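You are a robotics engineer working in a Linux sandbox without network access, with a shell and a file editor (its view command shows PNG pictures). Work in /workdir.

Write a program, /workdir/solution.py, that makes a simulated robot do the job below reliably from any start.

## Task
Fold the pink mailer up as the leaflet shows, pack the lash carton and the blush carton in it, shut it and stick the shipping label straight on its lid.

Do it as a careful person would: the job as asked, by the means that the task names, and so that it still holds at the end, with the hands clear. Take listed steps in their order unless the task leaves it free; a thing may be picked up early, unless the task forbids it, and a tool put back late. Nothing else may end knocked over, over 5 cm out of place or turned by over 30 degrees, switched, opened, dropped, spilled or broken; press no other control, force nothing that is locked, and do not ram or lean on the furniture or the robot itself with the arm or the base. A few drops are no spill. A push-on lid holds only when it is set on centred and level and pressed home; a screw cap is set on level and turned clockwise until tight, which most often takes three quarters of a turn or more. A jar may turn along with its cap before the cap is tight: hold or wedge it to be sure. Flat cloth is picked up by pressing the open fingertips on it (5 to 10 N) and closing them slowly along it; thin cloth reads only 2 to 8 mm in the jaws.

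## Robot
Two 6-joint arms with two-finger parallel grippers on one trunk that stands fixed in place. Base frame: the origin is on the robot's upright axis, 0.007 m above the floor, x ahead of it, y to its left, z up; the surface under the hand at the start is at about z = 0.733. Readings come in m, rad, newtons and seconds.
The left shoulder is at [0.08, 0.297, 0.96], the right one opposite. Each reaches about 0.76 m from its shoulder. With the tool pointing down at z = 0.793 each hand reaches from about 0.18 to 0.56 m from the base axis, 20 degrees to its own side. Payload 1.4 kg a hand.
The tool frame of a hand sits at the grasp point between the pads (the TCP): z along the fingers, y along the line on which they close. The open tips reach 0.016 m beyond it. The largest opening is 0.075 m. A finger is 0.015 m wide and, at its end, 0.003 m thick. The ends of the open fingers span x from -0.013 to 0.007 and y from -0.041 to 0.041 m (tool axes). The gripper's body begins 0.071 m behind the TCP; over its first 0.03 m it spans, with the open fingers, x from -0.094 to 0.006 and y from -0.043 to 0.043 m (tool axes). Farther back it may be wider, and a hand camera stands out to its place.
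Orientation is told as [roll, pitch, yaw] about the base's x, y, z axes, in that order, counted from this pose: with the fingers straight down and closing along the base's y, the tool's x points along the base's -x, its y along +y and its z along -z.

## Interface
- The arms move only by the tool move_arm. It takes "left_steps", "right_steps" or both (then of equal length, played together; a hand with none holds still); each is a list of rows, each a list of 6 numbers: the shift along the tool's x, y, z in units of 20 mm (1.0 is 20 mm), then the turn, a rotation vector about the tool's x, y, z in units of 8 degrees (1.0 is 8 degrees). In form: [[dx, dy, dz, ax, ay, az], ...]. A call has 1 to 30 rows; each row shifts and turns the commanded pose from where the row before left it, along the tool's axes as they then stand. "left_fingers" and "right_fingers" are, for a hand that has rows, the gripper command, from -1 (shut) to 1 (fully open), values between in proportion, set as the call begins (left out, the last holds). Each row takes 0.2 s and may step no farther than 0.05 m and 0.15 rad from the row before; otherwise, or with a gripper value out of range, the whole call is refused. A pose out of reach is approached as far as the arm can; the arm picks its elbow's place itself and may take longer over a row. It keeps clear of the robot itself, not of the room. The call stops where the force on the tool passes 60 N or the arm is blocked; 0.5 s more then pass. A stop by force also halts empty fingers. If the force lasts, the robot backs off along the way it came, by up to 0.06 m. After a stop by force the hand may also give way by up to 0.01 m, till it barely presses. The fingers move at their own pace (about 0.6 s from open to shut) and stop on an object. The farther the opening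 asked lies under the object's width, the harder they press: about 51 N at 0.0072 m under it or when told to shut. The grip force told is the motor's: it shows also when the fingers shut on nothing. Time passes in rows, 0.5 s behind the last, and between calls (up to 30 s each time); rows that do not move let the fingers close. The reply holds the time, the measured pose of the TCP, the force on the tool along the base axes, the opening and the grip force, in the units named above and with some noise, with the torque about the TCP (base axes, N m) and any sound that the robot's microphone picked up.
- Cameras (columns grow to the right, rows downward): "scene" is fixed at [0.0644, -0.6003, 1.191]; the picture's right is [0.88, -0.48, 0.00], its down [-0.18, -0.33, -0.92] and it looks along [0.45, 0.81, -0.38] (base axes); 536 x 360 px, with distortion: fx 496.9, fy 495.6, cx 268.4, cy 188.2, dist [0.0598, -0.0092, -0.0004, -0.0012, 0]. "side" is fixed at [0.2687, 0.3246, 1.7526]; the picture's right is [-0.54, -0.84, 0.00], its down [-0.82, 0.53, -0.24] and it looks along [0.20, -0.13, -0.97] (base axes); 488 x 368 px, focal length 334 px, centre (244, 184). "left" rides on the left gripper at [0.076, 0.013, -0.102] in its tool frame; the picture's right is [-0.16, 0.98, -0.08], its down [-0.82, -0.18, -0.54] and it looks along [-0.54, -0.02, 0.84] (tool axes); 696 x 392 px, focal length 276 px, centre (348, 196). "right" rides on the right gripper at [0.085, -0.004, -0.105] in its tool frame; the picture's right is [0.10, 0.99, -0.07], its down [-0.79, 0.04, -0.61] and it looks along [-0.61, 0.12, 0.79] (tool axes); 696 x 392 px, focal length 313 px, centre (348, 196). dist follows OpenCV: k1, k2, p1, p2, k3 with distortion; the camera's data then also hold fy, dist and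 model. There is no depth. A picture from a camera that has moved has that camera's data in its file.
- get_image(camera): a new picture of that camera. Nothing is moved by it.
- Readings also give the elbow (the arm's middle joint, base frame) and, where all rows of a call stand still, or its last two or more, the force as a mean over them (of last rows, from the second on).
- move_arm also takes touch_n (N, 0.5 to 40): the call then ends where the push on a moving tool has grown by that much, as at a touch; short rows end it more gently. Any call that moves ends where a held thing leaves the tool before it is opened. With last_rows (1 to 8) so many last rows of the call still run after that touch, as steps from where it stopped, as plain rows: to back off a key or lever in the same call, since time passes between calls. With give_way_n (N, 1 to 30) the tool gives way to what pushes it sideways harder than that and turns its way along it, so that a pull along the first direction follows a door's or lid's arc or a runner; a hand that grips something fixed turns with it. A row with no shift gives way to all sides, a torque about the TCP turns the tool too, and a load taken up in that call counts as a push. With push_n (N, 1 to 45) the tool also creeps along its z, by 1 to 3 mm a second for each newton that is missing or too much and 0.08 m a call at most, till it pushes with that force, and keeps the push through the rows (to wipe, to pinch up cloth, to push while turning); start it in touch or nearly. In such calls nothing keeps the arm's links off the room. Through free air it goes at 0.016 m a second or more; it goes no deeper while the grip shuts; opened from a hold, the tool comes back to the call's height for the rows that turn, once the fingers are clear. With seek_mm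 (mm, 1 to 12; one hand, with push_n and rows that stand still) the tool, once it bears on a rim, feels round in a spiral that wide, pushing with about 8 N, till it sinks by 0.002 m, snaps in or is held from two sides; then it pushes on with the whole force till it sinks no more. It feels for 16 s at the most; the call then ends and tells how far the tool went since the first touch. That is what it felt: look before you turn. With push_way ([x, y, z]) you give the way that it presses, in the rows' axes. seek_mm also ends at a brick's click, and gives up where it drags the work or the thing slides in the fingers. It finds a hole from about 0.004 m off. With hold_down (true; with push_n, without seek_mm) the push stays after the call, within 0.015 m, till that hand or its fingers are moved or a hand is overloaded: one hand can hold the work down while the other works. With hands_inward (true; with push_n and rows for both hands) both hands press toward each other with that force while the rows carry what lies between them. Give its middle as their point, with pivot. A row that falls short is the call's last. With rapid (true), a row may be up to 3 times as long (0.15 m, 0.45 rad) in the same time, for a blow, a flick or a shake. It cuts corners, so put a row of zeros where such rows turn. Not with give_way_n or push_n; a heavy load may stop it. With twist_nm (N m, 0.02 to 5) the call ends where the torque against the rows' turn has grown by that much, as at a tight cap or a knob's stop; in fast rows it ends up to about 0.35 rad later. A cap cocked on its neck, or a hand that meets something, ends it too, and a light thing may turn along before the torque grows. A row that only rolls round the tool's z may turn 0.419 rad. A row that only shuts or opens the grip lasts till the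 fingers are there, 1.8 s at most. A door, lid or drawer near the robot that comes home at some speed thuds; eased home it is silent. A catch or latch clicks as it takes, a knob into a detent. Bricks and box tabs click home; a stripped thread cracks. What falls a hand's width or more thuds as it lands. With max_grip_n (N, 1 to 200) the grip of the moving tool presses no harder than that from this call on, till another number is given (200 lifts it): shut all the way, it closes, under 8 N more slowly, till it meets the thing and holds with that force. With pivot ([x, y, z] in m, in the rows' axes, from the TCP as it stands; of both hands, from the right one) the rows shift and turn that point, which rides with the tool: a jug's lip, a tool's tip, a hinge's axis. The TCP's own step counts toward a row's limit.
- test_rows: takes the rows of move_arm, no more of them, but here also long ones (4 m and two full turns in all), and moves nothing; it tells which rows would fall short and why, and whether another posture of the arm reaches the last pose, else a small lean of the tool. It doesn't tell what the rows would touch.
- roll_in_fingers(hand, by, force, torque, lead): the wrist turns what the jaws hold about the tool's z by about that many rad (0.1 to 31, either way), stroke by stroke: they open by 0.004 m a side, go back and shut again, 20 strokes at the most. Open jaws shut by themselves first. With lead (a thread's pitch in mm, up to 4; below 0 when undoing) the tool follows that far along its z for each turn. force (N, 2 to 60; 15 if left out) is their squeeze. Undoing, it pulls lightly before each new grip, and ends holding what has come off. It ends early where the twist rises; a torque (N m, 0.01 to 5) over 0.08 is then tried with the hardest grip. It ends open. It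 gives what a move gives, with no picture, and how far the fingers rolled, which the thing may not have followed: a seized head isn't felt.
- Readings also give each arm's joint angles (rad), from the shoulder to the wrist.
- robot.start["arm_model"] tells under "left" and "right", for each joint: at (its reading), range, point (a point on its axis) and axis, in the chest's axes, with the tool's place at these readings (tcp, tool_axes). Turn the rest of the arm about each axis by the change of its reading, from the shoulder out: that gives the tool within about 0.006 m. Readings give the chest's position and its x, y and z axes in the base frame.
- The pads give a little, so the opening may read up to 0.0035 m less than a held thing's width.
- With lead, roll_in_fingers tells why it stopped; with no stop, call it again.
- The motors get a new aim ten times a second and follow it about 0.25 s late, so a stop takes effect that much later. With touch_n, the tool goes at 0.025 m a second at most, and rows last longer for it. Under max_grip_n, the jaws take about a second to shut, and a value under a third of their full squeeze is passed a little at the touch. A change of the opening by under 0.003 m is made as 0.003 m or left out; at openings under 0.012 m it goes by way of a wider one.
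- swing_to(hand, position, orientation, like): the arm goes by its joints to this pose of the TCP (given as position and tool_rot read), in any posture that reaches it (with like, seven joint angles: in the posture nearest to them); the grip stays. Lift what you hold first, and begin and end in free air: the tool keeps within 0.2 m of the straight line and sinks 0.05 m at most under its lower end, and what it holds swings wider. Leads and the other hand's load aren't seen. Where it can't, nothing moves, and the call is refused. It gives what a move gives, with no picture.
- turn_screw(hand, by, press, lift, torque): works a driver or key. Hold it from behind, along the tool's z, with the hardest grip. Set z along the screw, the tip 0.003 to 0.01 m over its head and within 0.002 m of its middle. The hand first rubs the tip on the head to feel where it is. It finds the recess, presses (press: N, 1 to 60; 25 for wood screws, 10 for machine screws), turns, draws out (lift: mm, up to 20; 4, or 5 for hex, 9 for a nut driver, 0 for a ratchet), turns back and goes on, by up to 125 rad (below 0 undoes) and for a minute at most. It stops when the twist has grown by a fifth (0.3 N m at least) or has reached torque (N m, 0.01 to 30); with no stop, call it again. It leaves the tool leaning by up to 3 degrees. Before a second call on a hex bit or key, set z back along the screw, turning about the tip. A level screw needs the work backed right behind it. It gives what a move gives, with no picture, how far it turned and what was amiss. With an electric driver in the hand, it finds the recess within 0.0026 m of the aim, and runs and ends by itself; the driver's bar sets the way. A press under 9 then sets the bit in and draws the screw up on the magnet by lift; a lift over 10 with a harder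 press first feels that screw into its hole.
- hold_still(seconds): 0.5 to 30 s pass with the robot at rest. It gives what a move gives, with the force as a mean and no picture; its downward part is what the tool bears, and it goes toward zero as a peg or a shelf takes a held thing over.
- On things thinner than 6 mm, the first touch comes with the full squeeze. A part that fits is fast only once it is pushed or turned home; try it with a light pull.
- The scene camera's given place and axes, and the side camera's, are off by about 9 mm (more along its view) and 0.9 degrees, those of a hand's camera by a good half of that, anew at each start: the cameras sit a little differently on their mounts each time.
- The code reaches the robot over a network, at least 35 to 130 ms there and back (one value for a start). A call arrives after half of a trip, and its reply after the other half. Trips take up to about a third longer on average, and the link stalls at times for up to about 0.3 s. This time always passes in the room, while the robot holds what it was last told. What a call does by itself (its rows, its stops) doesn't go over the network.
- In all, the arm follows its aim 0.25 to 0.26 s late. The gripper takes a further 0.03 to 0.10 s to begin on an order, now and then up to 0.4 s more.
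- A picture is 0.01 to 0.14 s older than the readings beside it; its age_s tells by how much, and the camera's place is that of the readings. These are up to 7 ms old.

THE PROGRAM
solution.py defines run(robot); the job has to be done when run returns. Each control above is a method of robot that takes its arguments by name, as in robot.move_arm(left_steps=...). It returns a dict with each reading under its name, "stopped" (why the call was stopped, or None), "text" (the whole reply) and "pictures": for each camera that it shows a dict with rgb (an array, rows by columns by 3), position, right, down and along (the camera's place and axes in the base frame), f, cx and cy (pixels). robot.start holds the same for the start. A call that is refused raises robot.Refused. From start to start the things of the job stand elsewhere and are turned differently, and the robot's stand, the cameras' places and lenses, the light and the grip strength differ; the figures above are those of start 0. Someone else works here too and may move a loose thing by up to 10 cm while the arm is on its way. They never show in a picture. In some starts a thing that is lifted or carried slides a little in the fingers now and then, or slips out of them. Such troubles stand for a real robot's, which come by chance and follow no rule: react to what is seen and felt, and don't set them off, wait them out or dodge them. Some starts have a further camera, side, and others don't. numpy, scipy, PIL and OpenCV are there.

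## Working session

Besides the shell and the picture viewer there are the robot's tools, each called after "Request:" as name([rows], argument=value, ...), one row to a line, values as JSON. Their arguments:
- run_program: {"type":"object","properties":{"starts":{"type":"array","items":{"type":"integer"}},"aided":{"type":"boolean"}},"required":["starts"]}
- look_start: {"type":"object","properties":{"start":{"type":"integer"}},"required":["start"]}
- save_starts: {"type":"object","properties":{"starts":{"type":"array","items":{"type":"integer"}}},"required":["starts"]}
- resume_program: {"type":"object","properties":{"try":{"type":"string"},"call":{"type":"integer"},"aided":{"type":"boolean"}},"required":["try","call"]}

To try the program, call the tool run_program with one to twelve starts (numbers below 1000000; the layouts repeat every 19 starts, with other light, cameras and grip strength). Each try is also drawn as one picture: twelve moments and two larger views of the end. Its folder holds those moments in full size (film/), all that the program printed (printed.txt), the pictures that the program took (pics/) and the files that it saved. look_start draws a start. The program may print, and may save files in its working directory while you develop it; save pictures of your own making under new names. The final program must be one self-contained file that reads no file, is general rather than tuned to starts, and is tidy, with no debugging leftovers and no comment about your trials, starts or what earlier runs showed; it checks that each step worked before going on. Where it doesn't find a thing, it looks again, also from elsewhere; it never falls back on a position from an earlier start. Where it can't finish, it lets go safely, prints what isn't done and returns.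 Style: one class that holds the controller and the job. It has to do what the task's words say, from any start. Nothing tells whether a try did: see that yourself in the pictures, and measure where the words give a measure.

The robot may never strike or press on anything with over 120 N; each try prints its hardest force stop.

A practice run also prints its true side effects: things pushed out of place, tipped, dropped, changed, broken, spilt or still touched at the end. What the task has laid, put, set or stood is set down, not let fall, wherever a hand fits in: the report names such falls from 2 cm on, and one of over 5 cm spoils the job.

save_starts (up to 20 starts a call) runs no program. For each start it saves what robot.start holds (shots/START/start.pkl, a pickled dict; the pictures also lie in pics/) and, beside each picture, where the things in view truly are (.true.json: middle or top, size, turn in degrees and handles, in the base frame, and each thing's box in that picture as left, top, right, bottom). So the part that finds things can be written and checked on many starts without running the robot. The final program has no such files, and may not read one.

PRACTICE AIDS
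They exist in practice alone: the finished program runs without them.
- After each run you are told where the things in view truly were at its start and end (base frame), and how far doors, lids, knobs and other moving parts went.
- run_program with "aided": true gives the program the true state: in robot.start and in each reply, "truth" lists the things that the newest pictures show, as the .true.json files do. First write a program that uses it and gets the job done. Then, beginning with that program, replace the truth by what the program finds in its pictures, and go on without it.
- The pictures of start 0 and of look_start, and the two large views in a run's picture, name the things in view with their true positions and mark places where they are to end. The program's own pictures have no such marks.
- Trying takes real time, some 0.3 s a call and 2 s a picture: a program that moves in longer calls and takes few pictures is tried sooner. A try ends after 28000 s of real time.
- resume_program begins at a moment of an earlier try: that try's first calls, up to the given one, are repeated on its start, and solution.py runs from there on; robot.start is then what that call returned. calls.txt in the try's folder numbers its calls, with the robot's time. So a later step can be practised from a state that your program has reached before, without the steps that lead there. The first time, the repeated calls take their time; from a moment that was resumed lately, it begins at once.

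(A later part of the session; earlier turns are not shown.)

```bash
cd /workdir && ./last.sh
```

```text
## runs/016_start9
resumed /workdir/runs/008_start9/state_23_cal.pkl
[24 27.9] l[ 4 35 13] F[-1 -3 2] w0.0 box[0 0 0] -0 
[25 29.6] l[ 2 33 -1] F[-2 5 22] w0.0 box[0 0 0] -0 
[27 34.0] r[ 62 -111 14] F[ 0 -1 2] w30.0 box[0 0 0] -0 
[28 34.9] r[ 63 -112  8] F[-1 -1 6] w30.0 box[0 0 0] -0 
[29 35.9] in r[ 65 -104 10] F[ 3 -4 2] w30.1 box[0 1 0] -0 
[30 36.6] in r[ 65 -86 15] F[ 1 -2 0] w30.0 box[0 1 0] -0 
[31 37.4] 2 r[ 63 -81 18] F[ 1 -1 -1] w30.0 box[0 1 0] -0 
[32 38.2] 5 r[ 62 -81 21] F[-3 2 -2] w30.0 box[0 1 0] -0 
[33 39.0] 9 r[ 62 -80 23] F[-1 1 -1] w30.0 box[0 1 0] -0 
[34 39.8] 14 r[ 63 -81 27] F[-5 2 -3] w30.0 box[0 1 0] -0 
[35 40.6] 20 r[ 63 -80 32] F[-2 1 -1] w30.0 box[0 1 0] -0 
[36 41.6] 28 r[ 68 -81 35] F[-1 -1 -1] w30.0 box[0 1 0] -0 
[37 42.4] 36 r[ 67 -79 39] F[ 0 -1 -2] w30.0 box[0 1 0] -0 
[40 43.6] free r[ 63 -109 52] F[-0 1 -3] w30.0 box[0 1 0] -0 
[44 47.2] r[ 63 -127  9] F[-2 1 -3] w0.0 box[0 0 0] -0 
[45 48.0] r[ 62 -127  5] F[ 0 -0 1] w0.0 box[0 0 0] -0 
[46 48.9] in r[ 67 -120  6] F[ 1 -4 -0] w0.0 box[0 0 0] 0 
[47 49.7] in r[ 69 -120  6] F[ 1 -5 -2] w0.0 box[0 0 0] 0 
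[48 50.5] 2 r[ 60 -98 18] F[-2 -0 -2] w0.0 box[0 0 0] 0 
[49 51.3] 5 r[ 63 -94 20] F[ 2 -2 -1] w0.0 box[0 0 0] 0 
[50 52.1] 9 r[ 63 -94 23] F[ 0 0 -1] w0.0 box[0 0 0] 0 
[51 52.9] 14 r[ 64 -94 27] F[-2 0 -1] w0.0 box[0 0 0] 0 
[52 53.7] 20 r[ 66 -94 32] F[ 1 -0 -0] w0.0 box[0 0 0] 0 
[53 54.5] 28 r[ 68 -94 36] F[-1 1 -1] w0.0 box[0 0 0] 0 
[54 55.3] 36 r[ 67 -94 40] F[ 1 -0 -4] w0.0 box[0 0 0] 0 
[57 56.5] free r[ 64 -123 52] F[-5 3 -2] w0.0 box[0 0 0] 0 
== state 57 up
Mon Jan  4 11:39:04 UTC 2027
```

```bash
cd /workdir && cat > dev/e6.py <<'E'
def experiment(j,tag):
    B=j.box; P=lambda p,R,F=(0,0,0):spot(j.box,p,R,F)
    now=lambda n:j.robot.T['pink mailer '+n]['now']
    RL=aimed((.9,-.15,-1),(0,-1,0))
    j.move(left=[P((5,35,60),RL),P((5,35,10),RL)],right=[j.hover('right',330,200,150)]); status(j,'',"left")
    j.move(left=[P((5,35,3),RL),P((5,35,3),RL,(0,0,-25))]); status(j,'',"left")
    X=45
    def arc(a,r=63,f=0,dz=0,fz=0):
        a=a*DEG; return P(np.array((X,-56.5-r*np.cos(a),r*np.sin(a)+dz+3))+abs(RR[:,1])*w/2,RR,(0,f*np.cos(a),-f*np.sin(a)-fz))
    def go(*ps,tag=''): j.move(right=list(ps),speed=100); status(j,tag,'right')
    for w,lean in ((0,.25),(30,.12),(0,.1)):
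        RR=aimed((0,lean,-1),(1,0,0))
        j.move(fingers={'right':w},right=[arc(0,67,0,60),arc(0,67,0,8)]); j.settle('right'); status(j,'',"right")
        go(arc(0,67,0,0,5)); j.look('right'); go(arc(0,64,10,0,6),tag='in'); j.look('right'); go(arc(0,64,12,0,5),tag='in')
        for a in (4,10,18,28): go(arc(a,64,11,0,2),tag=round(a))
        j.look('scene');j.look('right')
        go(arc(28,85),tag='free'); a0=now('front wall'); j.box=j.gauge@true_box(j.robot.T)
        if a0>5: break
    keep(j,'up')
E
./build.sh dev/e6.py;  python3 dry.py runs/008_start9/state_23_cal.pkl; rm -f state_*.pkl
```

```text
== state 64 up
dry ok 64
```

Request:
resume_program(try="008_start9", call=23, aided=true)

```text
start 9: the program ran to its end; ended at 62 s after 45 calls; force stops 0; side effects: order box is still touched; picture: runs/017_start9/film.png
truly, at the start (base frame, m): pink mailer middle [0.439, 0.037, 0.74], turned -90.0 degrees; lash carton middle [0.579, 0.375, 0.748], turned 176.0 degrees; pink mailer inside top [0.443, 0.037, 0.742], turned -90.0 degrees; blush carton middle [0.628, 0.262, 0.748], turned -131.0 degrees; shipping label middle [0.562, -0.211, 0.814], turned -124.0 degrees; pink mailer right front ear middle [0.353, -0.083, 0.74], turned to -0.0 degrees (shut 90.0, open 0.0); pink mailer right outer wall middle [0.44, -0.093, 0.74], turned to -0.0 degrees (shut 90.0, open 0.0); pink mailer right wall top middle [0.44, -0.128, 0.74], turned to 0.0 degrees (shut 90.0, open 0.0); pink mailer right inner wall middle [0.44, -0.162, 0.74], turned to 0.0 degrees (shut 90.0, open 0.0); pink mailer front wall middle [0.352, 0.037, 0.74], turned to 0.0 degrees (shut 90.0, open 0.0); pink mailer right back ear middle [0.526, -0.083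, 0.74], turned to 0.0 degrees (shut 90.0, open 0.0); pink mailer back wall middle [0.528, 0.037, 0.74], turned to -0.0 degrees (shut 90.0, open 0.0); pink mailer left front ear middle [0.353, 0.157, 0.74], turned to -0.0 degrees (shut 90.0, open 0.0); label feeder middle [0.596, -0.234, 0.776], turned -124.0 degrees; pink mailer left outer wall middle [0.439, 0.167, 0.74], turned to -0.0 degrees (shut 90.0, open 0.0); pink mailer right lid wing middle [0.614, -0.073, 0.74], turned to 0.0 degrees (shut 90.0, open 0.0)
truly, at the end (base frame, m): pink mailer middle [0.449, 0.035, 0.74], turned -84.0 degrees; lash carton middle [0.579, 0.375, 0.748], turned 176.0 degrees; pink mailer inside top [0.452, 0.035, 0.742], turned -84.0 degrees; blush carton middle [0.628, 0.262, 0.748], turned -131.0 degrees; shipping label middle [0.562, -0.211, 0.814], turned -124.0 degrees; pink mailer back wall middle [0.536, 0.043, 0.741], turned to 0.0 degrees (shut 90.0, open 0.0); pink mailer front wall middle [0.361, 0.026, 0.741], turned to 0.8 degrees (shut 90.0, open 0.0); pink mailer right front ear middle [0.374, -0.093, 0.741], turned to 0.0 degrees (shut 90.0, open 0.0); pink mailer left back ear middle [0.523, 0.162, 0.741], turned to 0.1 degrees (shut 90.0, open 0.0); pink mailer left outer wall middle [0.436, 0.164, 0.741], turned to 0.1 degrees (shut 90.0, open 0.0); pink mailer lid middle [0.622, 0.052, 0.741], turned to -0.0 degrees (shut 90.0, open 0.0); pink mailer right back ear middle [0.547, -0.076, 0.741], turned to 0.0 degrees (shut 90.0, open 0.0); pink mailer right outer wall middle [0.461, -0.095, 0.741], turned to 0.0 degrees (shut 90.0, open 0.0); pink mailer left wall top middle [0.432, 0.199, 0.741], turned to 0.1 degrees (shut 90.0, open 0.0); pink mailer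 left front ear middle [0.35, 0.145, 0.741], turned to 0.0 degrees (shut 90.0, open 0.0); pink mailer left lid wing middle [0.612, 0.161, 0.741], turned to 0.0 degrees (shut 90.0, open 0.0)
truly, parts that move: pink mailer right front ear turns from 90 (shut) to 0 (open) degrees: -0 at the start, -0 to -0 on the way, 0 at the end; pink mailer right outer wall turns from 90 (shut) to 0 (open) degrees: -0 at the start, -0 to -0 on the way, 0 at the end; pink mailer right wall top turns from 90 (shut) to 0 (open) degrees: 0 at the start, 0 to 0 on the way, -0 at the end; pink mailer right inner wall turns from 90 (shut) to 0 (open) degrees: 0 at the start, 0 to 0 on the way, 0 at the end; pink mailer front wall turns from 90 (shut) to 0 (open) degrees: 0 at the start, 0 to 3.6 on the way, 0.8 at the end; pink mailer right back ear turns from 90 (shut) to 0 (open) degrees: 0 at the start, 0 to 0 on the way, 0 at the end; pink mailer back wall turns from 90 (shut) to 0 (open) degrees: -0 at the start, -0 to -0 on the way, 0 at the end; pink mailer left front ear turns from 90 (shut) to 0 (open) degrees: -0 at the start, -0 to -0 on the way, 0 at the end
```

```bash
cd /workdir && ./last.sh; ls runs/017*/pics
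```

```text
## runs/017_start9
resumed /workdir/runs/008_start9/state_23_cal.pkl
[24 27.9] l[ 4 36 13] F[-1 -3 2] w0.0 box[0 0 0] -0 
[25 29.8] l[ 3 31 -3] F[-1 3 25] w0.0 box[0 0 0] -0 
[27 34.4] r[ 45 -123 12] F[-1 -0 2] w0.0 box[0 0 0] -0 
[28 35.2] r[ 48 -126  3] F[ 0 -2 11] w0.0 box[0 0 0] -0 
[30 36.3] in r[ 52 -118  4] F[ 1 -8 3] w0.0 box[0 1 0] 1 
[32 37.2] in r[ 54 -115  5] F[ 1 -7 2] w0.0 box[1 3 0] 1 
[33 38.0] 4 r[ 54 -115  6] F[ 1 -6 -0] w0.0 box[1 3 0] 1 
[34 38.8] 10 r[ 55 -115  7] F[ 0 -6 -1] w0.0 box[1 3 0] 1 fw=2
[35 39.6] 18 r[ 58 -96 16] F[-0 -0 -1] w0.0 box[1 3 0] 1 fw=1
[36 40.4] 28 r[ 57 -90 26] F[ 2 -1 -1] w0.0 box[1 3 0] 1 fw=1
[39 41.7] free r[ 47 -131 38] F[-1 1 -2] w0.0 box[1 3 0] 1 fw=1
[42 44.9] r[ 45 -108 13] F[ 2 -1 0] w30.0 box[0 0 0] -0 fw=1
[43 45.7] r[ 47 -112  5] F[-5 2 4] w30.0 box[0 0 0] -0 
[45 46.9] in r[ 52 -100  6] F[-5 -3 3] w30.4 box[0 1 0] 1 
[47 47.9] in r[ 55 -97 6] F[ 2 -7 0] w30.5 box[1 3 0] 2 
[48 48.6] 4 r[ 55 -97 7] F[-2 -3 -2] w30.5 box[1 3 0] 2 
[49 49.4] 10 r[ 55 -97 9] F[ 0 -6 -1] w30.4 box[1 3 0] 2 fw=3
[50 50.2] 18 r[ 57 -89 15] F[ 3 -3 1] w30.0 box[1 3 0] 2 
[51 51.0] 28 r[ 56 -72 27] F[ 0 -1 -1] w30.0 box[1 3 0] 2 
[54 52.4] free r[ 46 -116 40] F[-4 3 -2] w30.0 box[1 3 0] 2 
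[56 54.4] r[ 44 -123 11] F[-4 3 -1] w0.0 box[-0 0 0] -0 
[57 55.2] r[ 47 -127  2] F[-1 -0 8] w0.0 box[-0 0 0] -0 
[59 56.2] in r[ 53 -117  3] F[ 1 -8 4] w0.0 box[0 2 0] 1 
[61 57.3] in r[ 56 -113  4] F[ 3 -12 4] w0.0 box[0 4 0] 2 
[62 58.1] 4 r[ 55 -114  6] F[-1 -5 -1] w0.0 box[0 4 0] 2 
[63 58.9] 10 r[ 55 -114  8] F[-1 -4 -1] w0.0 box[0 4 0] 2 fw=4
[64 59.9] 18 r[ 54 -88 23] F[-6 3 -1] w0.0 box[0 4 0] 2 
[65 60.6] 28 r[ 57 -88 26] F[ 1 -0 -0] w0.0 box[0 4 0] 2 
[68 62.0] free r[ 49 -130 41] F[-1 2 -0] w0.0 box[0 4 0] 2 
== state 68 up
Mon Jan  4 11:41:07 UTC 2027
036_right.json
036_right.png
038_right.json
038_right.png
045_scene.json
045_scene.png
046_right.json
046_right.png
053_right.json
053_right.png
055_right.json
055_right.png
062_scene.json
062_scene.png
063_right.json
063_right.png
068_right.json
068_right.png
071_right.json
071_right.png
077_scene.json
077_scene.png
078_right.json
078_right.png
```

```bash
cd /workdir && python3 - <<'E'
import cv2,glob
from mont import mont
fs=[f'runs/017_start9/pics/{n}_right.png' for n in ('036','038','053','055','068','071')]
mont('v/a.png',2,700,[cv2.imread(f)[110:290,200:500] for f in fs])
E
```

```text
(no output)
```

View /workdir/v/a.png

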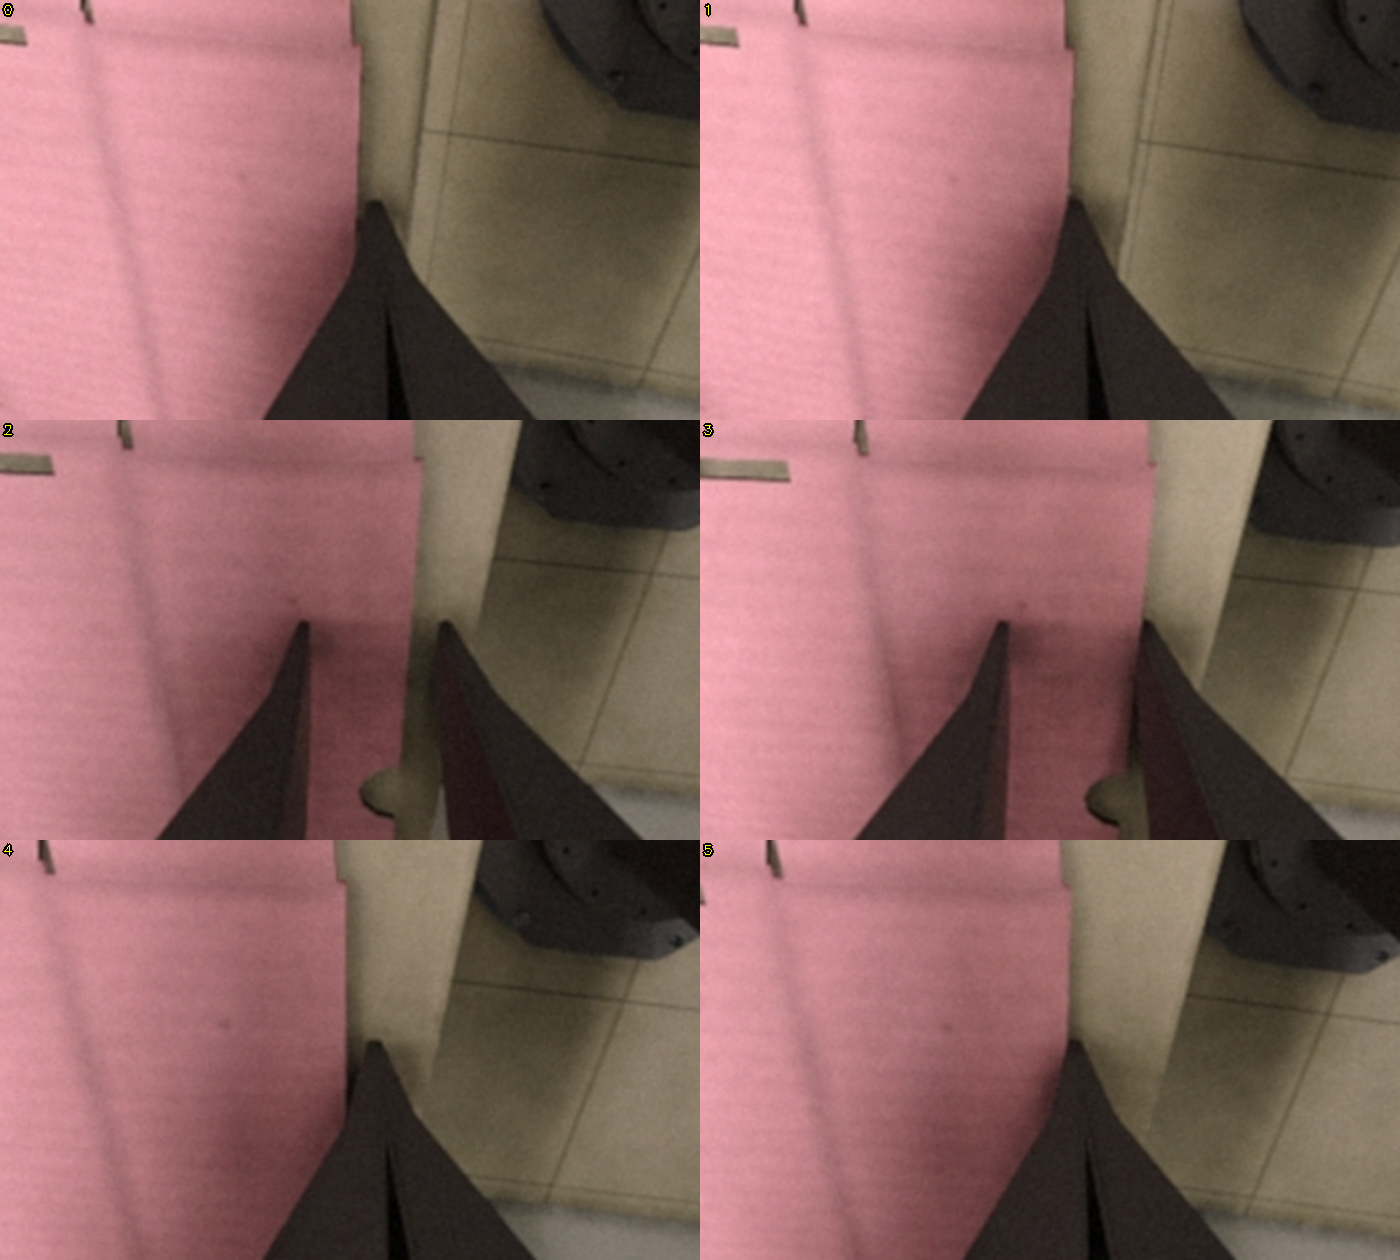

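```bash
cd /workdir && cat > dev/e6.py <<'E'
def experiment(j,tag):
    B=j.box; P=lambda p,R,F=(0,0,0):spot(j.box,p,R,F)
    now=lambda n:j.robot.T['pink mailer '+n]['now']
    RL=aimed((.9,-.15,-1),(0,-1,0))
    j.move(left=[P((-80,0,3),RL),P((-80,0,20),RL),P((-10,15,20),RL),P((-10,15,3),RL),P((-10,15,3),RL,(0,0,-25))]); status(j,'hold',"left")
    RR=aimed((0,.42,-1),(1,-.25,0))
    def arc(a,r=63,f=0,dz=0): a=a*DEG; return P((60,-56.5-r*np.cos(a),r*np.sin(a)+dz),RR,(0,f,0))
    def go(*ps,tag=''): j.move(right=list(ps),speed=60); status(j,tag,'right')
    j.move(right=[P((60,-105,100),RR),P((60,-128,20),RR)]); status(j,'',"right")
    go(arc(0,72,0,-10),arc(0,62,0,-25)); go(arc(0,56,6,-25))
    for dz in (-20,-15,-10,-5,0): go(arc(0,56,6,dz),tag=dz)
    for a in (10,20): go(arc(a,50,6),tag=a)
    j.look('scene')
    go(arc(10,55),tag='back');go(arc(5,62),tag='back');go(arc(5,72),tag='back')
    a0=8
    for a1 in (50,70,90,110):
        go(arc(a0,50))
        for a in np.linspace(a0,a1,3)[1:]: go(arc(a-15,47,3),arc(a,47,3),tag=round(a))
        go(arc(a1-15,47),tag='back'); go(arc(a1-30,50),tag='back'); a0=a1-30
        while a0>20 and now('front wall')<a0+25: a0-=12; go(arc(a0,50),tag='back')
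        go(arc(a0,70),tag='free')
    j.look('scene')
    j.note(j.robot.hold_still(seconds=10)); status(j)
E
./build.sh dev/e6.py;  python3 dry.py runs/012_start9/state_33_edge.pkl
```

```text
call 35 body l, body r, arms [127.   7. 104.]
call 48 body l, body r, arms [127.   7.  98.]
dry ok 85
```

Request:
resume_program(try="012_start9", call=33, aided=true)

```text
start 9: the program ran to its end; ended at 102 s after 52 calls; force stops 0; side effects: order box is still touched; picture: runs/018_start9/film.png
truly, at the start (base frame, m): pink mailer middle [0.439, 0.037, 0.74], turned -90.0 degrees; lash carton middle [0.579, 0.375, 0.748], turned 176.0 degrees; pink mailer inside top [0.443, 0.037, 0.742], turned -90.0 degrees; blush carton middle [0.628, 0.262, 0.748], turned -131.0 degrees; shipping label middle [0.562, -0.211, 0.814], turned -124.0 degrees; pink mailer right front ear middle [0.353, -0.083, 0.74], turned to -0.0 degrees (shut 90.0, open 0.0); pink mailer right outer wall middle [0.44, -0.093, 0.74], turned to -0.0 degrees (shut 90.0, open 0.0); pink mailer right wall top middle [0.44, -0.128, 0.74], turned to 0.0 degrees (shut 90.0, open 0.0); pink mailer right inner wall middle [0.44, -0.162, 0.74], turned to 0.0 degrees (shut 90.0, open 0.0); pink mailer front wall middle [0.352, 0.037, 0.74], turned to 0.0 degrees (shut 90.0, open 0.0); pink mailer right back ear middle [0.526, -0.083, 0.74], turned to 0.0 degrees (shut 90.0, open 0.0); pink mailer back wall middle [0.528, 0.037, 0.74], turned to -0.0 degrees (shut 90.0, open 0.0); pink mailer left front ear middle [0.353, 0.157, 0.74], turned to -0.0 degrees (shut 90.0, open 0.0); label feeder middle [0.596, -0.234, 0.776], turned -124.0 degrees; pink mailer left outer wall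 middle [0.439, 0.167, 0.74], turned to -0.0 degrees (shut 90.0, open 0.0); pink mailer right lid wing middle [0.614, -0.073, 0.74], turned to 0.0 degrees (shut 90.0, open 0.0)
truly, at the end (base frame, m): pink mailer middle [0.406, 0.027, 0.74], turned -84.0 degrees; lash carton middle [0.579, 0.375, 0.748], turned 176.0 degrees; pink mailer inside top [0.41, 0.028, 0.742], turned -84.0 degrees; blush carton middle [0.628, 0.262, 0.748], turned -131.0 degrees; shipping label middle [0.562, -0.211, 0.814], turned -124.0 degrees; pink mailer front wall middle [0.319, 0.019, 0.743], turned to 3.7 degrees (shut 90.0, open 0.0); pink mailer back wall middle [0.494, 0.036, 0.741], turned to 0.0 degrees (shut 90.0, open 0.0); pink mailer right front ear middle [0.332, -0.101, 0.742], turned to 0.0 degrees (shut 90.0, open 0.0); pink mailer left outer wall middle [0.393, 0.157, 0.741], turned to 0.1 degrees (shut 90.0, open 0.0); pink mailer left back ear middle [0.48, 0.155, 0.741], turned to 0.1 degrees (shut 90.0, open 0.0); pink mailer left front ear middle [0.308, 0.138, 0.742], turned to 0.1 degrees (shut 90.0, open 0.0); pink mailer left wall top middle [0.389, 0.191, 0.741], turned to 0.0 degrees (shut 90.0, open 0.0); pink mailer right outer wall middle [0.419, -0.102, 0.741], turned to 0.0 degrees (shut 90.0, open 0.0); pink mailer lid middle [0.58, 0.045, 0.741], turned to -0.0 degrees (shut 90.0, open 0.0); pink mailer right back ear middle [0.504, -0.083, 0.741], turned to 0.0 degrees (shut 90.0, open 0.0); pink mailer left inner wall middle [0.386, 0.226, 0.741], turned to 0.0 degrees (shut 90.0, open 0.0)
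truly, parts that move: pink mailer right front ear turns from 90 (shut) to 0 (open) degrees: -0 at the start, -0 to -0 on the way, 0 at the end; pink mailer right outer wall turns from 90 (shut) to 0 (open) degrees: -0 at the start, -0 to 0.1 on the way, 0 at the end; pink mailer right wall top turns from 90 (shut) to 0 (open) degrees: 0 at the start, 0 to 0 on the way, -0 at the end; pink mailer right inner wall turns from 90 (shut) to 0 (open) degrees: 0 at the start, 0 to 0 on the way, 0 at the end; pink mailer front wall turns from 90 (shut) to 0 (open) degrees: 0 at the start, 0 to 18.5 on the way, 3.7 at the end; pink mailer right back ear turns from 90 (shut) to 0 (open) degrees: 0 at the start, 0 to 0 on the way, 0 at the end; pink mailer back wall turns from 90 (shut) to 0 (open) degrees: -0 at the start, -0 to -0 on the way, 0 at the end; pink mailer left front ear turns from 90 (shut) to 0 (open) degrees: -0 at the start, -0 to 0.1 on the way, 0.1 at the end
```

```bash
cd /workdir && ./last.sh
```

```text
## runs/018_start9
resumed /workdir/runs/012_start9/state_33_edge.pkl
[34 41.2] hold l[-12 8 -1] F[-2 1 26] w0.0 box[ 2 -0 0] 0 
[35 44.9] r[ 60 -128 21] F[-0 -0 1] w0.0 box[ 2 -0 0] 0 
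[36 46.4] r[ 62 -123 -25] F[ 0 -2 1] w0.0 box[ 2 -0 0] 0 
[37 47.4] r[ 66 -117 -22] F[-0 -7 2] w0.0 box[2 2 0] 1 
[38 48.2] -20 r[ 66 -117 -22] F[ 1 -7 -1] w0.0 box[2 3 0] 1 
[39 49.0] -15 r[ 67 -116 -19] F[ 0 -6 -1] w0.0 box[2 3 0] 1 fw=3
[40 49.8] -10 r[ 67 -116 -13] F[-0 -5 -3] w0.0 box[2 3 0] 1 fw=7
[41 50.6] -5 r[ 67 -115 -9] F[-1 -5 -3] w0.0 box[2 3 0] 1 fw=11
[42 51.5] 0 r[ 66 -115 -5] F[-1 -5 -6] w0.0 box[2 3 0] 1 fw=13
[43 52.2] 10 r[ 71 -111  2] F[ 2 -4 -4] w0.0 box[3 5 0] 3 fw=16
[44 53.1] 20 r[ 72 -110 10] F[ 1 -4 -6] w0.0 box[3 5 0] 3 fw=18
[46 54.1] back r[ 64 -116  6] F[-2 2 -0] w0.0 box[3 5 0] 3 fw=5
[47 54.9] back r[ 61 -119  5] F[-2 1 -1] w0.0 box[3 5 0] 3 fw=5
[48 55.7] back r[ 62 -130  3] F[-2 1 -2] w0.0 box[3 5 0] 3 fw=5
[49 56.7] r[ 62 -114  5] F[ 1 -4 2] w0.0 box[3 5 0] 3 fw=4
[50 57.9] 29 r[ 65 -109 15] F[ 4 -7 -1] w0.0 box[3 7 0] 4 fw=12
[51 59.1] 50 r[ 67 -105 24] F[ 1 -4 -6] w0.0 box[3 8 0] 5 fw=18
[52 60.1] back r[ 61 -99 22] F[-2 1 -1] w0.0 box[3 8 0] 5 fw=4
[53 61.1] back r[ 60 -103 18] F[ 0 -0 0] w0.0 box[3 8 0] 5 fw=4
[54 62.2] free r[ 61 -121 20] F[ 2 -1 0] w0.0 box[3 8 0] 5 fw=4
[55 63.2] r[ 61 -104 18] F[ 1 -2 1] w0.0 box[3 8 0] 5 fw=4
[56 64.3] 45 r[ 61 -80 35] F[ 0 -0 -1] w0.0 box[3 8 0] 5 fw=4
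[57 65.6] 70 r[ 63 -64 47] F[ 1 0 -2] w0.0 box[3 8 0] 5 fw=4
[58 66.5] back r[ 63 -83 38] F[ 4 -2 -0] w0.0 box[4 8 0] 5 fw=4
[59 67.5] back r[ 60 -94 33] F[-2 2 1] w0.0 box[4 8 0] 5 fw=4
[60 68.3] back r[ 59 -99 24] F[ 4 -2 1] w0.0 box[4 8 0] 5 fw=4
[61 69.1] back r[ 60 -102 15] F[ 3 -2 2] w0.0 box[4 8 0] 5 fw=4
[62 70.1] free r[ 60 -122 16] F[ 2 -1 0] w0.0 box[4 8 0] 5 fw=4
[63 71.1] r[ 61 -105 15] F[ 3 -2 1] w0.0 box[4 8 0] 5 fw=4
[64 72.5] 53 r[ 60 -77 39] F[-0 -1 -0] w0.0 box[4 8 0] 5 fw=4
[65 73.9] 90 r[ 60 -46 55] F[ 1 -1 1] w0.0 box[4 8 0] 5 fw=4
[66 75.0] back r[ 62 -68 44] F[ 3 -2 0] w0.0 box[4 8 0] 5 fw=4
[67 76.0] back r[ 62 -83 40] F[-1 1 0] w0.0 box[4 8 0] 5 fw=4
[68 76.8] back r[ 60 -91 36] F[-1 1 -0] w0.0 box[4 8 0] 5 fw=4
[69 77.5] back r[ 59 -96 31] F[ 1 1 -0] w0.0 box[4 8 0] 5 fw=4
[70 78.4] back r[ 60 -102 21] F[1 1 1] w0.0 box[4 8 0] 5 fw=4
[71 79.2] back r[ 59 -105 12] F[-2 3 -1] w0.0 box[4 8 0] 5 fw=4
[72 80.1] free r[ 60 -125 13] F[-4 3 -1] w0.0 box[4 8 0] 5 fw=4
[73 81.2] r[ 61 -107 12] F[ 1 -1 0] w0.0 box[4 8 0] 5 fw=4
[74 82.8] 61 r[ 62 -71 43] F[-2 -1 -1] w0.0 box[4 8 0] 5 fw=4
[75 84.3] 110 r[ 61 -30 51] F[ 1 -2 0] w0.0 box[4 8 0] 5 fw=4
[76 85.3] back r[ 62 -51 44] F[-2 1 -1] w0.0 box[4 8 0] 5 fw=4
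[77 86.3] back r[ 60 -64 46] F[-1 0 -2] w0.0 box[4 8 0] 5 fw=4
[78 87.1] back r[ 61 -75 43] F[-1 2 -1] w0.0 box[4 8 0] 5 fw=4
[79 87.9] back r[ 61 -85 39] F[ 0 0 -0] w0.0 box[4 8 0] 5 fw=4
[80 88.8] back r[ 60 -92 35] F[-3 1 0] w0.0 box[4 8 0] 5 fw=4
[81 89.6] back r[ 58 -98 28] F[-1 0 1] w0.0 box[4 8 0] 5 fw=4
[82 90.4] back r[ 59 -103 19] F[-0 -0 2] w0.0 box[4 8 0] 5 fw=4
[83 91.4] free r[ 59 -122 22] F[-2 1 -1] w0.0 box[4 8 0] 5 fw=4
[85 102.0] box[4 8 0] 5 fw=4
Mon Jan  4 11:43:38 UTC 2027
```

```bash
cd /workdir && cat > dev/e6.py <<'E'
def experiment(j,tag):
    B=j.box; P=lambda p,R,F=(0,0,0):spot(j.box,p,R,F)
    now=lambda n:j.robot.T['pink mailer '+n]['now']
    RR=aimed((-1,.1,-1),(0,-1,0))
    j.move(right=[P((10,0,60),RR),P((10,0,10),RR)],left=[j.hover('left',380,280,150)])
    j.move(right=[P((10,0,5),RR),P((10,0,5),RR,(0,0,-20))]); status(j,'',"right")
    def arc(a,r,lean,f=0,dz=0,fz=0,w=0,ft=0):
        a=a*DEG; R=aimed((np.tan(lean*DEG),0,-1),(0,-1,0)); c=R[:,1]*np.sign(R[0,1])
        return P(np.array((-98.2-r*np.cos(a),0,r*np.sin(a)+dz+2))+c*w/2,R,(f*np.cos(a)+ft*np.sin(a),0,-f*np.sin(a)-fz+ft*np.cos(a)))
    def go(*ps,tag='',**k): j.move(left=list(ps),speed=100,**k); status(j,tag,'left')
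    for w,lean in ((25,48),(25,20),(0,20)):
        j.move(fingers={'left':w},left=[arc(0,138,lean,0,50,w=w),arc(0,138,lean,0,8,w=w)]); j.settle('left'); status(j,'',"left")
        go(arc(0,138,lean,0,0,4,w)); go(arc(0,132,lean,7,0,4,w),tag='in')
        for a in (5,12,20,28): go(arc(a,131,lean,5,0,0,w),tag=round(a))
        go(arc(28,150,lean,w=w),tag='free'); a0=now('left outer wall'); j.box=j.gauge@true_box(j.robot.T)
        if a0>4: break
    keep(j,'up')
    j.move(fingers={'left':25},left=[arc(0,145,50,0,5,w=25),arc(0,112,50,0,5,w=25)]); status(j,'under',"left")
    for a in (15,30): go(arc(a-7,110,50,w=25),arc(a,110,50,w=25),tag=a)
    go(arc(38,108,52),fingers={'left':0}); go(arc(38,108,52),tag='grip'); j.look('scene'); a0=38
    for a1 in (50,70,90,110):
        go(*[arc(a,108,90-a,ft=1) for a in np.linspace(a0,a1,5)],tag=a1)
        go(arc(a1-8,108,98-a1),arc(a1-15,108,105-a1),arc(a1-15,108,105-a1),fingers={'left':75},tag='open'); a0=a1-15
        j.look('scene')
        go(arc(a0,108,90-a0),arc(a0,108,90-a0),fingers={'left':0})
E
./build.sh dev/e6.py;  python3 dry.py runs/008_start9/state_23_cal.pkl; rm -f state_*.pkl
```

```text
== state 49 up
dry ok 71
```

Request:
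resume_program(try="008_start9", call=23, aided=true)

```text
start 9: the program ran to its end; ended at 84 s after 55 calls; force stops 0; side effects: order box is still touched; picture: runs/019_start9/film.png
truly, at the start (base frame, m): pink mailer middle [0.439, 0.037, 0.74], turned -90.0 degrees; lash carton middle [0.579, 0.375, 0.748], turned 176.0 degrees; pink mailer inside top [0.443, 0.037, 0.742], turned -90.0 degrees; blush carton middle [0.628, 0.262, 0.748], turned -131.0 degrees; shipping label middle [0.562, -0.211, 0.814], turned -124.0 degrees; pink mailer right front ear middle [0.353, -0.083, 0.74], turned to -0.0 degrees (shut 90.0, open 0.0); pink mailer right outer wall middle [0.44, -0.093, 0.74], turned to -0.0 degrees (shut 90.0, open 0.0); pink mailer right wall top middle [0.44, -0.128, 0.74], turned to 0.0 degrees (shut 90.0, open 0.0); pink mailer right inner wall middle [0.44, -0.162, 0.74], turned to 0.0 degrees (shut 90.0, open 0.0); pink mailer front wall middle [0.352, 0.037, 0.74], turned to 0.0 degrees (shut 90.0, open 0.0); pink mailer right back ear middle [0.526, -0.083, 0.74], turned to 0.0 degrees (shut 90.0, open 0.0); pink mailer back wall middle [0.528, 0.037, 0.74], turned to -0.0 degrees (shut 90.0, open 0.0); pink mailer left front ear middle [0.353, 0.157, 0.74], turned to -0.0 degrees (shut 90.0, open 0.0); label feeder middle [0.596, -0.234, 0.776], turned -124.0 degrees; pink mailer left outer wall middle [0.439, 0.167, 0.74], turned to -0.0 degrees (shut 90.0, open 0.0); pink mailer right lid wing middle [0.614, -0.073, 0.74], turned to 0.0 degrees (shut 90.0, open 0.0)
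truly, at the end (base frame, m): pink mailer middle [0.44, 0.037, 0.74], turned -90.0 degrees; lash carton middle [0.579, 0.375, 0.748], turned 176.0 degrees; pink mailer inside top [0.444, 0.037, 0.742], turned -90.0 degrees; blush carton middle [0.628, 0.262, 0.748], turned -131.0 degrees; shipping label middle [0.562, -0.211, 0.814], turned -124.0 degrees; pink mailer back wall middle [0.528, 0.037, 0.74], turned to -0.0 degrees (shut 90.0, open 0.0); pink mailer front wall middle [0.352, 0.037, 0.741], turned to 0.0 degrees (shut 90.0, open 0.0); pink mailer right outer wall middle [0.44, -0.093, 0.741], turned to 0.0 degrees (shut 90.0, open 0.0); pink mailer left outer wall middle [0.439, 0.167, 0.741], turned to 0.0 degrees (shut 90.0, open 0.0); pink mailer right back ear middle [0.526, -0.083, 0.741], turned to 0.0 degrees (shut 90.0, open 0.0); pink mailer right front ear middle [0.353, -0.083, 0.741], turned to 0.0 degrees (shut 90.0, open 0.0); pink mailer right wall top middle [0.44, -0.128, 0.741], turned to -0.0 degrees (shut 90.0, open 0.0); pink mailer left wall top middle [0.439, 0.202, 0.741], turned to -0.1 degrees (shut 90.0, open 0.0); pink mailer left front ear middle [0.353, 0.157, 0.741], turned to 0.0 degrees (shut 90.0, open 0.0); pink mailer left back ear middle [0.526, 0.157, 0.741], turned to 0.0 degrees (shut 90.0, open 0.0); pink mailer left inner wall middle [0.439, 0.236, 0.741], turned to 0.0 degrees (shut 90.0, open 0.0)
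truly, parts that move: pink mailer right front ear turns from 90 (shut) to 0 (open) degrees: -0 at the start, -0 to -0 on the way, 0 at the end; pink mailer right outer wall turns from 90 (shut) to 0 (open) degrees: -0 at the start, -0 to -0 on the way, 0 at the end; pink mailer right wall top turns from 90 (shut) to 0 (open) degrees: 0 at the start, 0 to 0 on the way, -0 at the end; pink mailer right inner wall turns from 90 (shut) to 0 (open) degrees: 0 at the start, 0 to 0 on the way, -0 at the end; pink mailer front wall turns from 90 (shut) to 0 (open) degrees: 0 at the start, 0 to 0 on the way, 0 at the end; pink mailer right back ear turns from 90 (shut) to 0 (open) degrees: 0 at the start, 0 to 0 on the way, 0 at the end; pink mailer back wall turns from 90 (shut) to 0 (open) degrees: -0 at the start, -0 to -0 on the way, -0 at the end; pink mailer left front ear turns from 90 (shut) to 0 (open) degrees: -0 at the start, -0 to -0 on the way, 0 at the end
```

```bash
cd /workdir && ./last.sh
```

```text
## runs/019_start9
resumed /workdir/runs/008_start9/state_23_cal.pkl
[25 29.8] r[12 -2 -1] F[ 2 1 20] w0.0 box[0 0 0] -0 
[28 33.7] l[-228 -0 19] F[ 3 -6 3] w25.1 box[0 0 0] -0 
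[29 34.5] l[-231 -1 10] F[-1 1 4] w24.6 box[0 0 0] -0 
[30 35.5] in l[-218 -3 11] F[-6 -0 4] w25.1 box[0 0 0] -0 
[31 36.3] 5 l[-211 -5 19] F[-1 3 -2] w25.1 box[0 0 0] -0 
[32 37.1] 12 l[-206 -4 36] F[-3 5 -2] w25.1 box[0 0 0] -0 
[33 37.9] 20 l[-202 -5 51] F[-1 -0 -2] w25.1 box[0 0 0] -0 
[34 38.7] 28 l[-197 -3 68] F[-2 1 0] w25.1 box[0 0 0] -0 
[35 39.5] free l[-222 -1 78] F[ 2 -3 -0] w25.1 box[0 0 0] -0 
[39 43.6] l[-224 -0 12] F[-0 1 -0] w25.1 box[-0 0 0] -0 
[40 44.4] l[-225 -3  5] F[-3 4 6] w24.9 box[-0 0 0] -0 
[41 45.4] in l[-213 -2  6] F[-7 3 4] w25.3 box[-0 0 0] -0 
[42 46.2] 5 l[-214 -3 12] F[-5 -2 -1] w25.3 box[-0 0 0] -0 low=2
[43 47.0] 12 l[-212 -3 29] F[-4 -0 -1] w25.3 box[-0 0 0] -0 liw=4 low=5 lwt=5
[44 47.8] 20 l[-207 -3 45] F[-4 4 -1] w25.3 box[-0 0 0] -0 liw=8 low=9 lwt=9
[45 48.6] 28 l[-200 -3 59] F[-3 -0 -2] w25.2 box[-0 0 0] -0 liw=11 low=13 lwt=12
[46 49.4] free l[-217 -3 72] F[ 0 -1 -2] w25.1 box[-0 0 0] -0 
[49 52.3] l[-236 -1 10] F[ 0 -2 1] w0.0 box[-0 0 0] -0 
[50 53.1] l[-237 -2  0] F[-1 5 4] w0.0 box[-0 0 0] -0 
[51 54.1] in l[-227 -2  1] F[-8 3 6] w0.0 box[-0 0 0] -0 
[52 54.9] 5 l[-228 -3  7] F[-4 1 -2] w0.0 box[-0 0 0] -0 low=2
[53 55.7] 12 l[-211 -5 24] F[ 0 3 -0] w0.0 box[-0 0 0] -0 liw=1
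[54 56.5] 20 l[-206 -6 42] F[-1 2 -2] w0.0 box[-0 0 0] -0 liw=1
[55 57.3] 28 l[-198 -7 57] F[ 0 0 -1] w0.0 box[-0 0 0] -0 liw=1
[56 58.1] free l[-230 -3 68] F[ 2 -1 -2] w0.0 box[-0 0 0] -0 liw=1
== state 56 up
[57 60.1] under l[-217  2 14] F[-8 2 2] w25.1 box[-0 0 0] -0 
[58 61.0] 15 l[-199 -1 35] F[-1 5 -2] w25.1 box[-0 0 0] -0 
[59 62.0] 30 l[-188  2 63] F[-3 3 -2] w25.1 box[-0 0 0] -0 
[60 62.8] l[-185 -0 67] F[ 2 -7 2] w0.0 box[-0 0 0] -0 
[61 63.6] grip l[-185  0 67] F[-0 -1 -0] w0.0 box[-0 0 0] -0 
[63 65.3] 50 l[-166 -0 85] F[-1 2 -0] w0.0 box[-0 0 0] -0 
[64 66.7] open l[-187  0 64] F[ 2 -2 1] w75.0 box[-0 0 0] -0 
[66 68.2] l[-186  1 64] F[0 0 0] w0.0 box[-0 0 0] -0 
[67 70.8] 70 l[-133 -1 101] F[-0 7 -2] w0.0 box[-0 0 0] -0 
[68 72.2] open l[-161  0 90] F[ 0 -0 1] w74.6 box[0 1 0] -0 
[70 73.7] l[-161 -1 89] F[1 0 0] w0.0 box[0 1 0] -0 
[71 76.2] 90 l[-95 -1 111] F[-3 -7 -0] w0.0 box[0 1 0] -0 
[72 77.5] open l[-127 -0 104] F[ 1 -1 0] w74.8 box[0 1 0] -0 
[74 79.0] l[-127 -0 105] F[0 2 0] w0.0 box[0 1 0] -0 
[75 81.5] 110 l[-56 4 101] F[2 2 0] w0.0 box[0 1 0] -0 
[76 82.9] open l[-90 -0 107] F[1 2 0] w75.0 box[0 1 0] -0 
[78 84.4] l[-90 -2 107] F[1 2 0] w0.0 box[0 1 0] -0 
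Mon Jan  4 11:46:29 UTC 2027
```

```bash
cd /workdir && python3 - <<'E'
s=open('dev/e6.py').read()
a=s.index("    for w,lean in"); b=s.index("    keep(j,'up')")
s=s[:a]+'''    w,lean=25,15
    j.move(fingers={'left':w},left=[arc(0,138,lean,0,50,w=w),arc(0,138,lean,0,8,w=w)]); j.settle('left'); status(j,'',"left")
    go(arc(0,138,lean,0,0,4,w)); go(arc(0,132,lean,7,0,4,w),tag='in')
    for a in (10,20,30,38,46,54): go(arc(a-4,129,lean,4,0,0,w,1.5),arc(a,129,lean,4,0,0,w,1.5),tag=round(a))
    j.look('scene')
    go(arc(45,150,lean,w=w),arc(20,155,lean,w=w),tag='free'); j.box=j.gauge@true_box(j.robot.T)
'''+s[b:]
open('dev/e6.py','w').write(s)
E
./build.sh dev/e6.py;  python3 dry.py runs/008_start9/state_23_cal.pkl; rm -f state_*.pkl
```

```text
== state 36 up
dry ok 58
```

Request:
resume_program(try="008_start9", call=23, aided=true)

```text
start 9: the program ran to its end; ended at 70 s after 38 calls; force stops 0; side effects: order box is still touched; picture: runs/020_start9/film.png
truly, at the start (base frame, m): pink mailer middle [0.439, 0.037, 0.74], turned -90.0 degrees; lash carton middle [0.579, 0.375, 0.748], turned 176.0 degrees; pink mailer inside top [0.443, 0.037, 0.742], turned -90.0 degrees; blush carton middle [0.628, 0.262, 0.748], turned -131.0 degrees; shipping label middle [0.562, -0.211, 0.814], turned -124.0 degrees; pink mailer right front ear middle [0.353, -0.083, 0.74], turned to -0.0 degrees (shut 90.0, open 0.0); pink mailer right outer wall middle [0.44, -0.093, 0.74], turned to -0.0 degrees (shut 90.0, open 0.0); pink mailer right wall top middle [0.44, -0.128, 0.74], turned to 0.0 degrees (shut 90.0, open 0.0); pink mailer right inner wall middle [0.44, -0.162, 0.74], turned to 0.0 degrees (shut 90.0, open 0.0); pink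 mailer front wall middle [0.352, 0.037, 0.74], turned to 0.0 degrees (shut 90.0, open 0.0); pink mailer right back ear middle [0.526, -0.083, 0.74], turned to 0.0 degrees (shut 90.0, open 0.0); pink mailer back wall middle [0.528, 0.037, 0.74], turned to -0.0 degrees (shut 90.0, open 0.0); pink mailer left front ear middle [0.353, 0.157, 0.74], turned to -0.0 degrees (shut 90.0, open 0.0); label feeder middle [0.596, -0.234, 0.776], turned -124.0 degrees; pink mailer left outer wall middle [0.439, 0.167, 0.74], turned to -0.0 degrees (shut 90.0, open 0.0); pink mailer right lid wing middle [0.614, -0.073, 0.74], turned to 0.0 degrees (shut 90.0, open 0.0)
truly, at the end (base frame, m): pink mailer middle [0.439, 0.037, 0.74], turned -90.0 degrees; lash carton middle [0.579, 0.375, 0.748], turned 176.0 degrees; pink mailer inside top [0.443, 0.037, 0.742], turned -90.0 degrees; blush carton middle [0.628, 0.262, 0.748], turned -131.0 degrees; shipping label middle [0.562, -0.211, 0.814], turned -124.0 degrees; pink mailer back wall middle [0.528, 0.037, 0.74], turned to 0.0 degrees (shut 90.0, open 0.0); pink mailer front wall middle [0.352, 0.037, 0.741], turned to 0.0 degrees (shut 90.0, open 0.0); pink mailer right outer wall middle [0.44, -0.093, 0.741], turned to 0.0 degrees (shut 90.0, open 0.0); pink mailer left outer wall middle [0.439, 0.167, 0.743], turned to 4.3 degrees (shut 90.0, open 0.0); pink mailer right back ear middle [0.526, -0.083, 0.741], turned to 0.0 degrees (shut 90.0, open 0.0); pink mailer right front ear middle [0.353, -0.083, 0.741], turned to 0.0 degrees (shut 90.0, open 0.0); pink mailer left wall top middle [0.439, 0.202, 0.746], turned to 2.0 degrees (shut 90.0, open 0.0); pink mailer right wall top middle [0.44, -0.128, 0.741], turned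 to -0.0 degrees (shut 90.0, open 0.0); pink mailer left front ear middle [0.353, 0.157, 0.741], turned to 0.0 degrees (shut 90.0, open 0.0); pink mailer left back ear middle [0.526, 0.157, 0.741], turned to 0.0 degrees (shut 90.0, open 0.0); pink mailer left inner wall middle [0.439, 0.236, 0.75], turned to 1.1 degrees (shut 90.0, open 0.0)
truly, parts that move: pink mailer right front ear turns from 90 (shut) to 0 (open) degrees: -0 at the start, -0 to -0 on the way, 0 at the end; pink mailer right outer wall turns from 90 (shut) to 0 (open) degrees: -0 at the start, -0 to -0 on the way, 0 at the end; pink mailer right wall top turns from 90 (shut) to 0 (open) degrees: 0 at the start, 0 to 0 on the way, -0 at the end; pink mailer right inner wall turns from 90 (shut) to 0 (open) degrees: 0 at the start, 0 to 0 on the way, -0 at the end; pink mailer front wall turns from 90 (shut) to 0 (open) degrees: 0 at the start, 0 to 0 on the way, 0 at the end; pink mailer right back ear turns from 90 (shut) to 0 (open) degrees: 0 at the start, 0 to 0 on the way, 0 at the end; pink mailer back wall turns from 90 (shut) to 0 (open) degrees: -0 at the start, -0 to -0 on the way, 0 at the end; pink mailer left front ear turns from 90 (shut) to 0 (open) degrees: -0 at the start, -0 to -0 on the way, 0 at the end
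```

```bash
cd /workdir && ./last.sh
```

```text
## runs/020_start9
resumed /workdir/runs/008_start9/state_23_cal.pkl
[25 29.8] r[12 -2 -1] F[ 2 1 20] w0.0 box[0 0 0] -0 
[29 33.9] l[-224  1 12] F[ 1 -2 -0] w25.1 box[0 0 0] -0 
[30 34.7] l[-225 -1  3] F[-0 2 8] w24.8 box[0 0 0] -0 
[31 35.7] in l[-213 -1  4] F[-6 -1 5] w25.3 box[0 0 0] -0 
[32 36.7] 10 l[-212 -0 25] F[-3 -1 -2] w25.3 box[0 0 0] -0 liw=4 low=5 lwt=4
[33 37.7] 20 l[-206 -0 45] F[-3 0 -1] w25.3 box[0 0 0] -0 liw=10 low=8 lwt=10
[34 38.6] 30 l[-196 -0 65] F[-4 -0 -2] w25.3 box[0 0 0] -0 liw=13 low=14 lwt=14
[35 39.6] 38 l[-178 -2 80] F[ 0 0 -0] w25.1 box[0 0 0] -0 low=2
[36 40.6] 46 l[-164 -4 89] F[-2 -6 -1] w25.1 box[0 0 0] -0 low=2
[37 41.8] 54 l[-152 -5 100] F[-1 0 -1] w25.1 box[0 0 0] -0 low=2
[39 43.7] free l[-230  3 61] F[-0 3 -0] w25.1 box[0 0 0] -0 low=2
== state 39 up
[40 45.7] under l[-218  2 12] F[-9 3 2] w25.1 box[0 0 0] -0 liw=-1 low=1
[41 46.7] 15 l[-210  3 33] F[-3 2 -1] w25.1 box[0 0 0] -0 liw=1 low=4 lwt=2
[42 47.7] 30 l[-188  0 61] F[-2 2 -1] w25.1 box[0 0 0] -0 liw=1 low=4 lwt=2
[43 49.0] l[-184 -0 65] F[ 0 -2 1] w0.0 box[0 0 0] -0 liw=1 low=4 lwt=2
[44 49.8] grip l[-184 -0 65] F[ 0 -0 0] w0.0 box[0 0 0] -0 liw=1 low=4 lwt=2
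[46 51.6] 50 l[-164  1 85] F[-0 2 -2] w0.0 box[0 0 0] -0 liw=1 low=4 lwt=2
[47 53.0] open l[-186  0 64] F[ 2 -2 1] w74.8 box[0 0 0] -0 liw=1 low=4 lwt=2
[49 54.5] l[-186  1 63] F[0 0 0] w0.0 box[0 0 0] -0 liw=1 low=4 lwt=2
[50 56.9] 70 l[-131  0 101] F[ 1 -1 0] w0.0 box[0 0 0] -0 liw=1 low=4 lwt=2
[51 58.3] open l[-160  4 94] F[ 1 -1 0] w74.8 box[0 0 0] -0 liw=1 low=4 lwt=2
[53 59.8] l[-159  2 92] F[-1 2 -0] w0.0 box[0 0 0] -0 liw=1 low=4 lwt=2
[54 62.2] 90 l[-94 -0 111] F[-1 -5 -0] w0.0 box[0 0 0] -0 liw=1 low=4 lwt=2
[55 63.5] open l[-125  1 104] F[ 1 3 -0] w75.0 box[0 0 0] -0 liw=1 low=4 lwt=2
[57 65.0] l[-126  0 103] F[1 2 0] w0.0 box[0 0 0] -0 liw=1 low=4 lwt=2
[58 67.5] 110 l[-53 4 100] F[-6 -9 -1] w0.0 box[0 0 0] -0 low=4 lwt=2
[59 68.9] open l[-89 1 107] F[-1 -2 -1] w74.8 box[0 0 0] -0 liw=1 low=4 lwt=2
[61 70.4] l[-88 -0 108] F[1 2 1] w0.0 box[0 0 0] -0 liw=1 low=4 lwt=2
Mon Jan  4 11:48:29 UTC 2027
```

```bash
cd /workdir && python3 - <<'E'
s=open('dev/e6.py').read()
a=s.index("    w,lean=25,15"); b=s.index("    keep(j,'up')")
s=s[:a]+'''    w=40; RS=aimed((0,.35,-1),(-1,0,0)); c=RS[:,1]*np.sign(RS[1,1])
    def sd(a,y,f=0,fz=0,dz=0,r=95,ft=0): a*=DEG; return P(np.array((-98.2-r*np.cos(a),y,r*np.sin(a)+dz+2))+c*w/2,RS,(ft*np.sin(a),f,ft*np.cos(a)-fz))
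    j.move(fingers={'left':w},left=[sd(0,-60,dz=60),sd(0,-60,dz=8)]); j.settle('left'); status(j,'',"left")
    go(sd(0,-60,0,4)); go(sd(0,-53,8,4),tag='in')
    for a in (10,20,30,38,46): go(sd(a-4,-53,6,ft=2),sd(a,-53,6,ft=2),tag=round(a))
    j.look('scene')
    go(sd(35,-53,6),sd(25,-53,6),tag='back')
    go(sd(25,-70),sd(25,-70,dz=40),sd(25,-70,dz=40,r=160),tag='free'); j.box=j.gauge@true_box(j.robot.T)
'''+s[b:]
open('dev/e6.py','w').write(s)
E
./build.sh dev/e6.py;  python3 dry.py runs/008_start9/state_23_cal.pkl; rm -f state_*.pkl
```

```text
== state 36 up
dry ok 58
```

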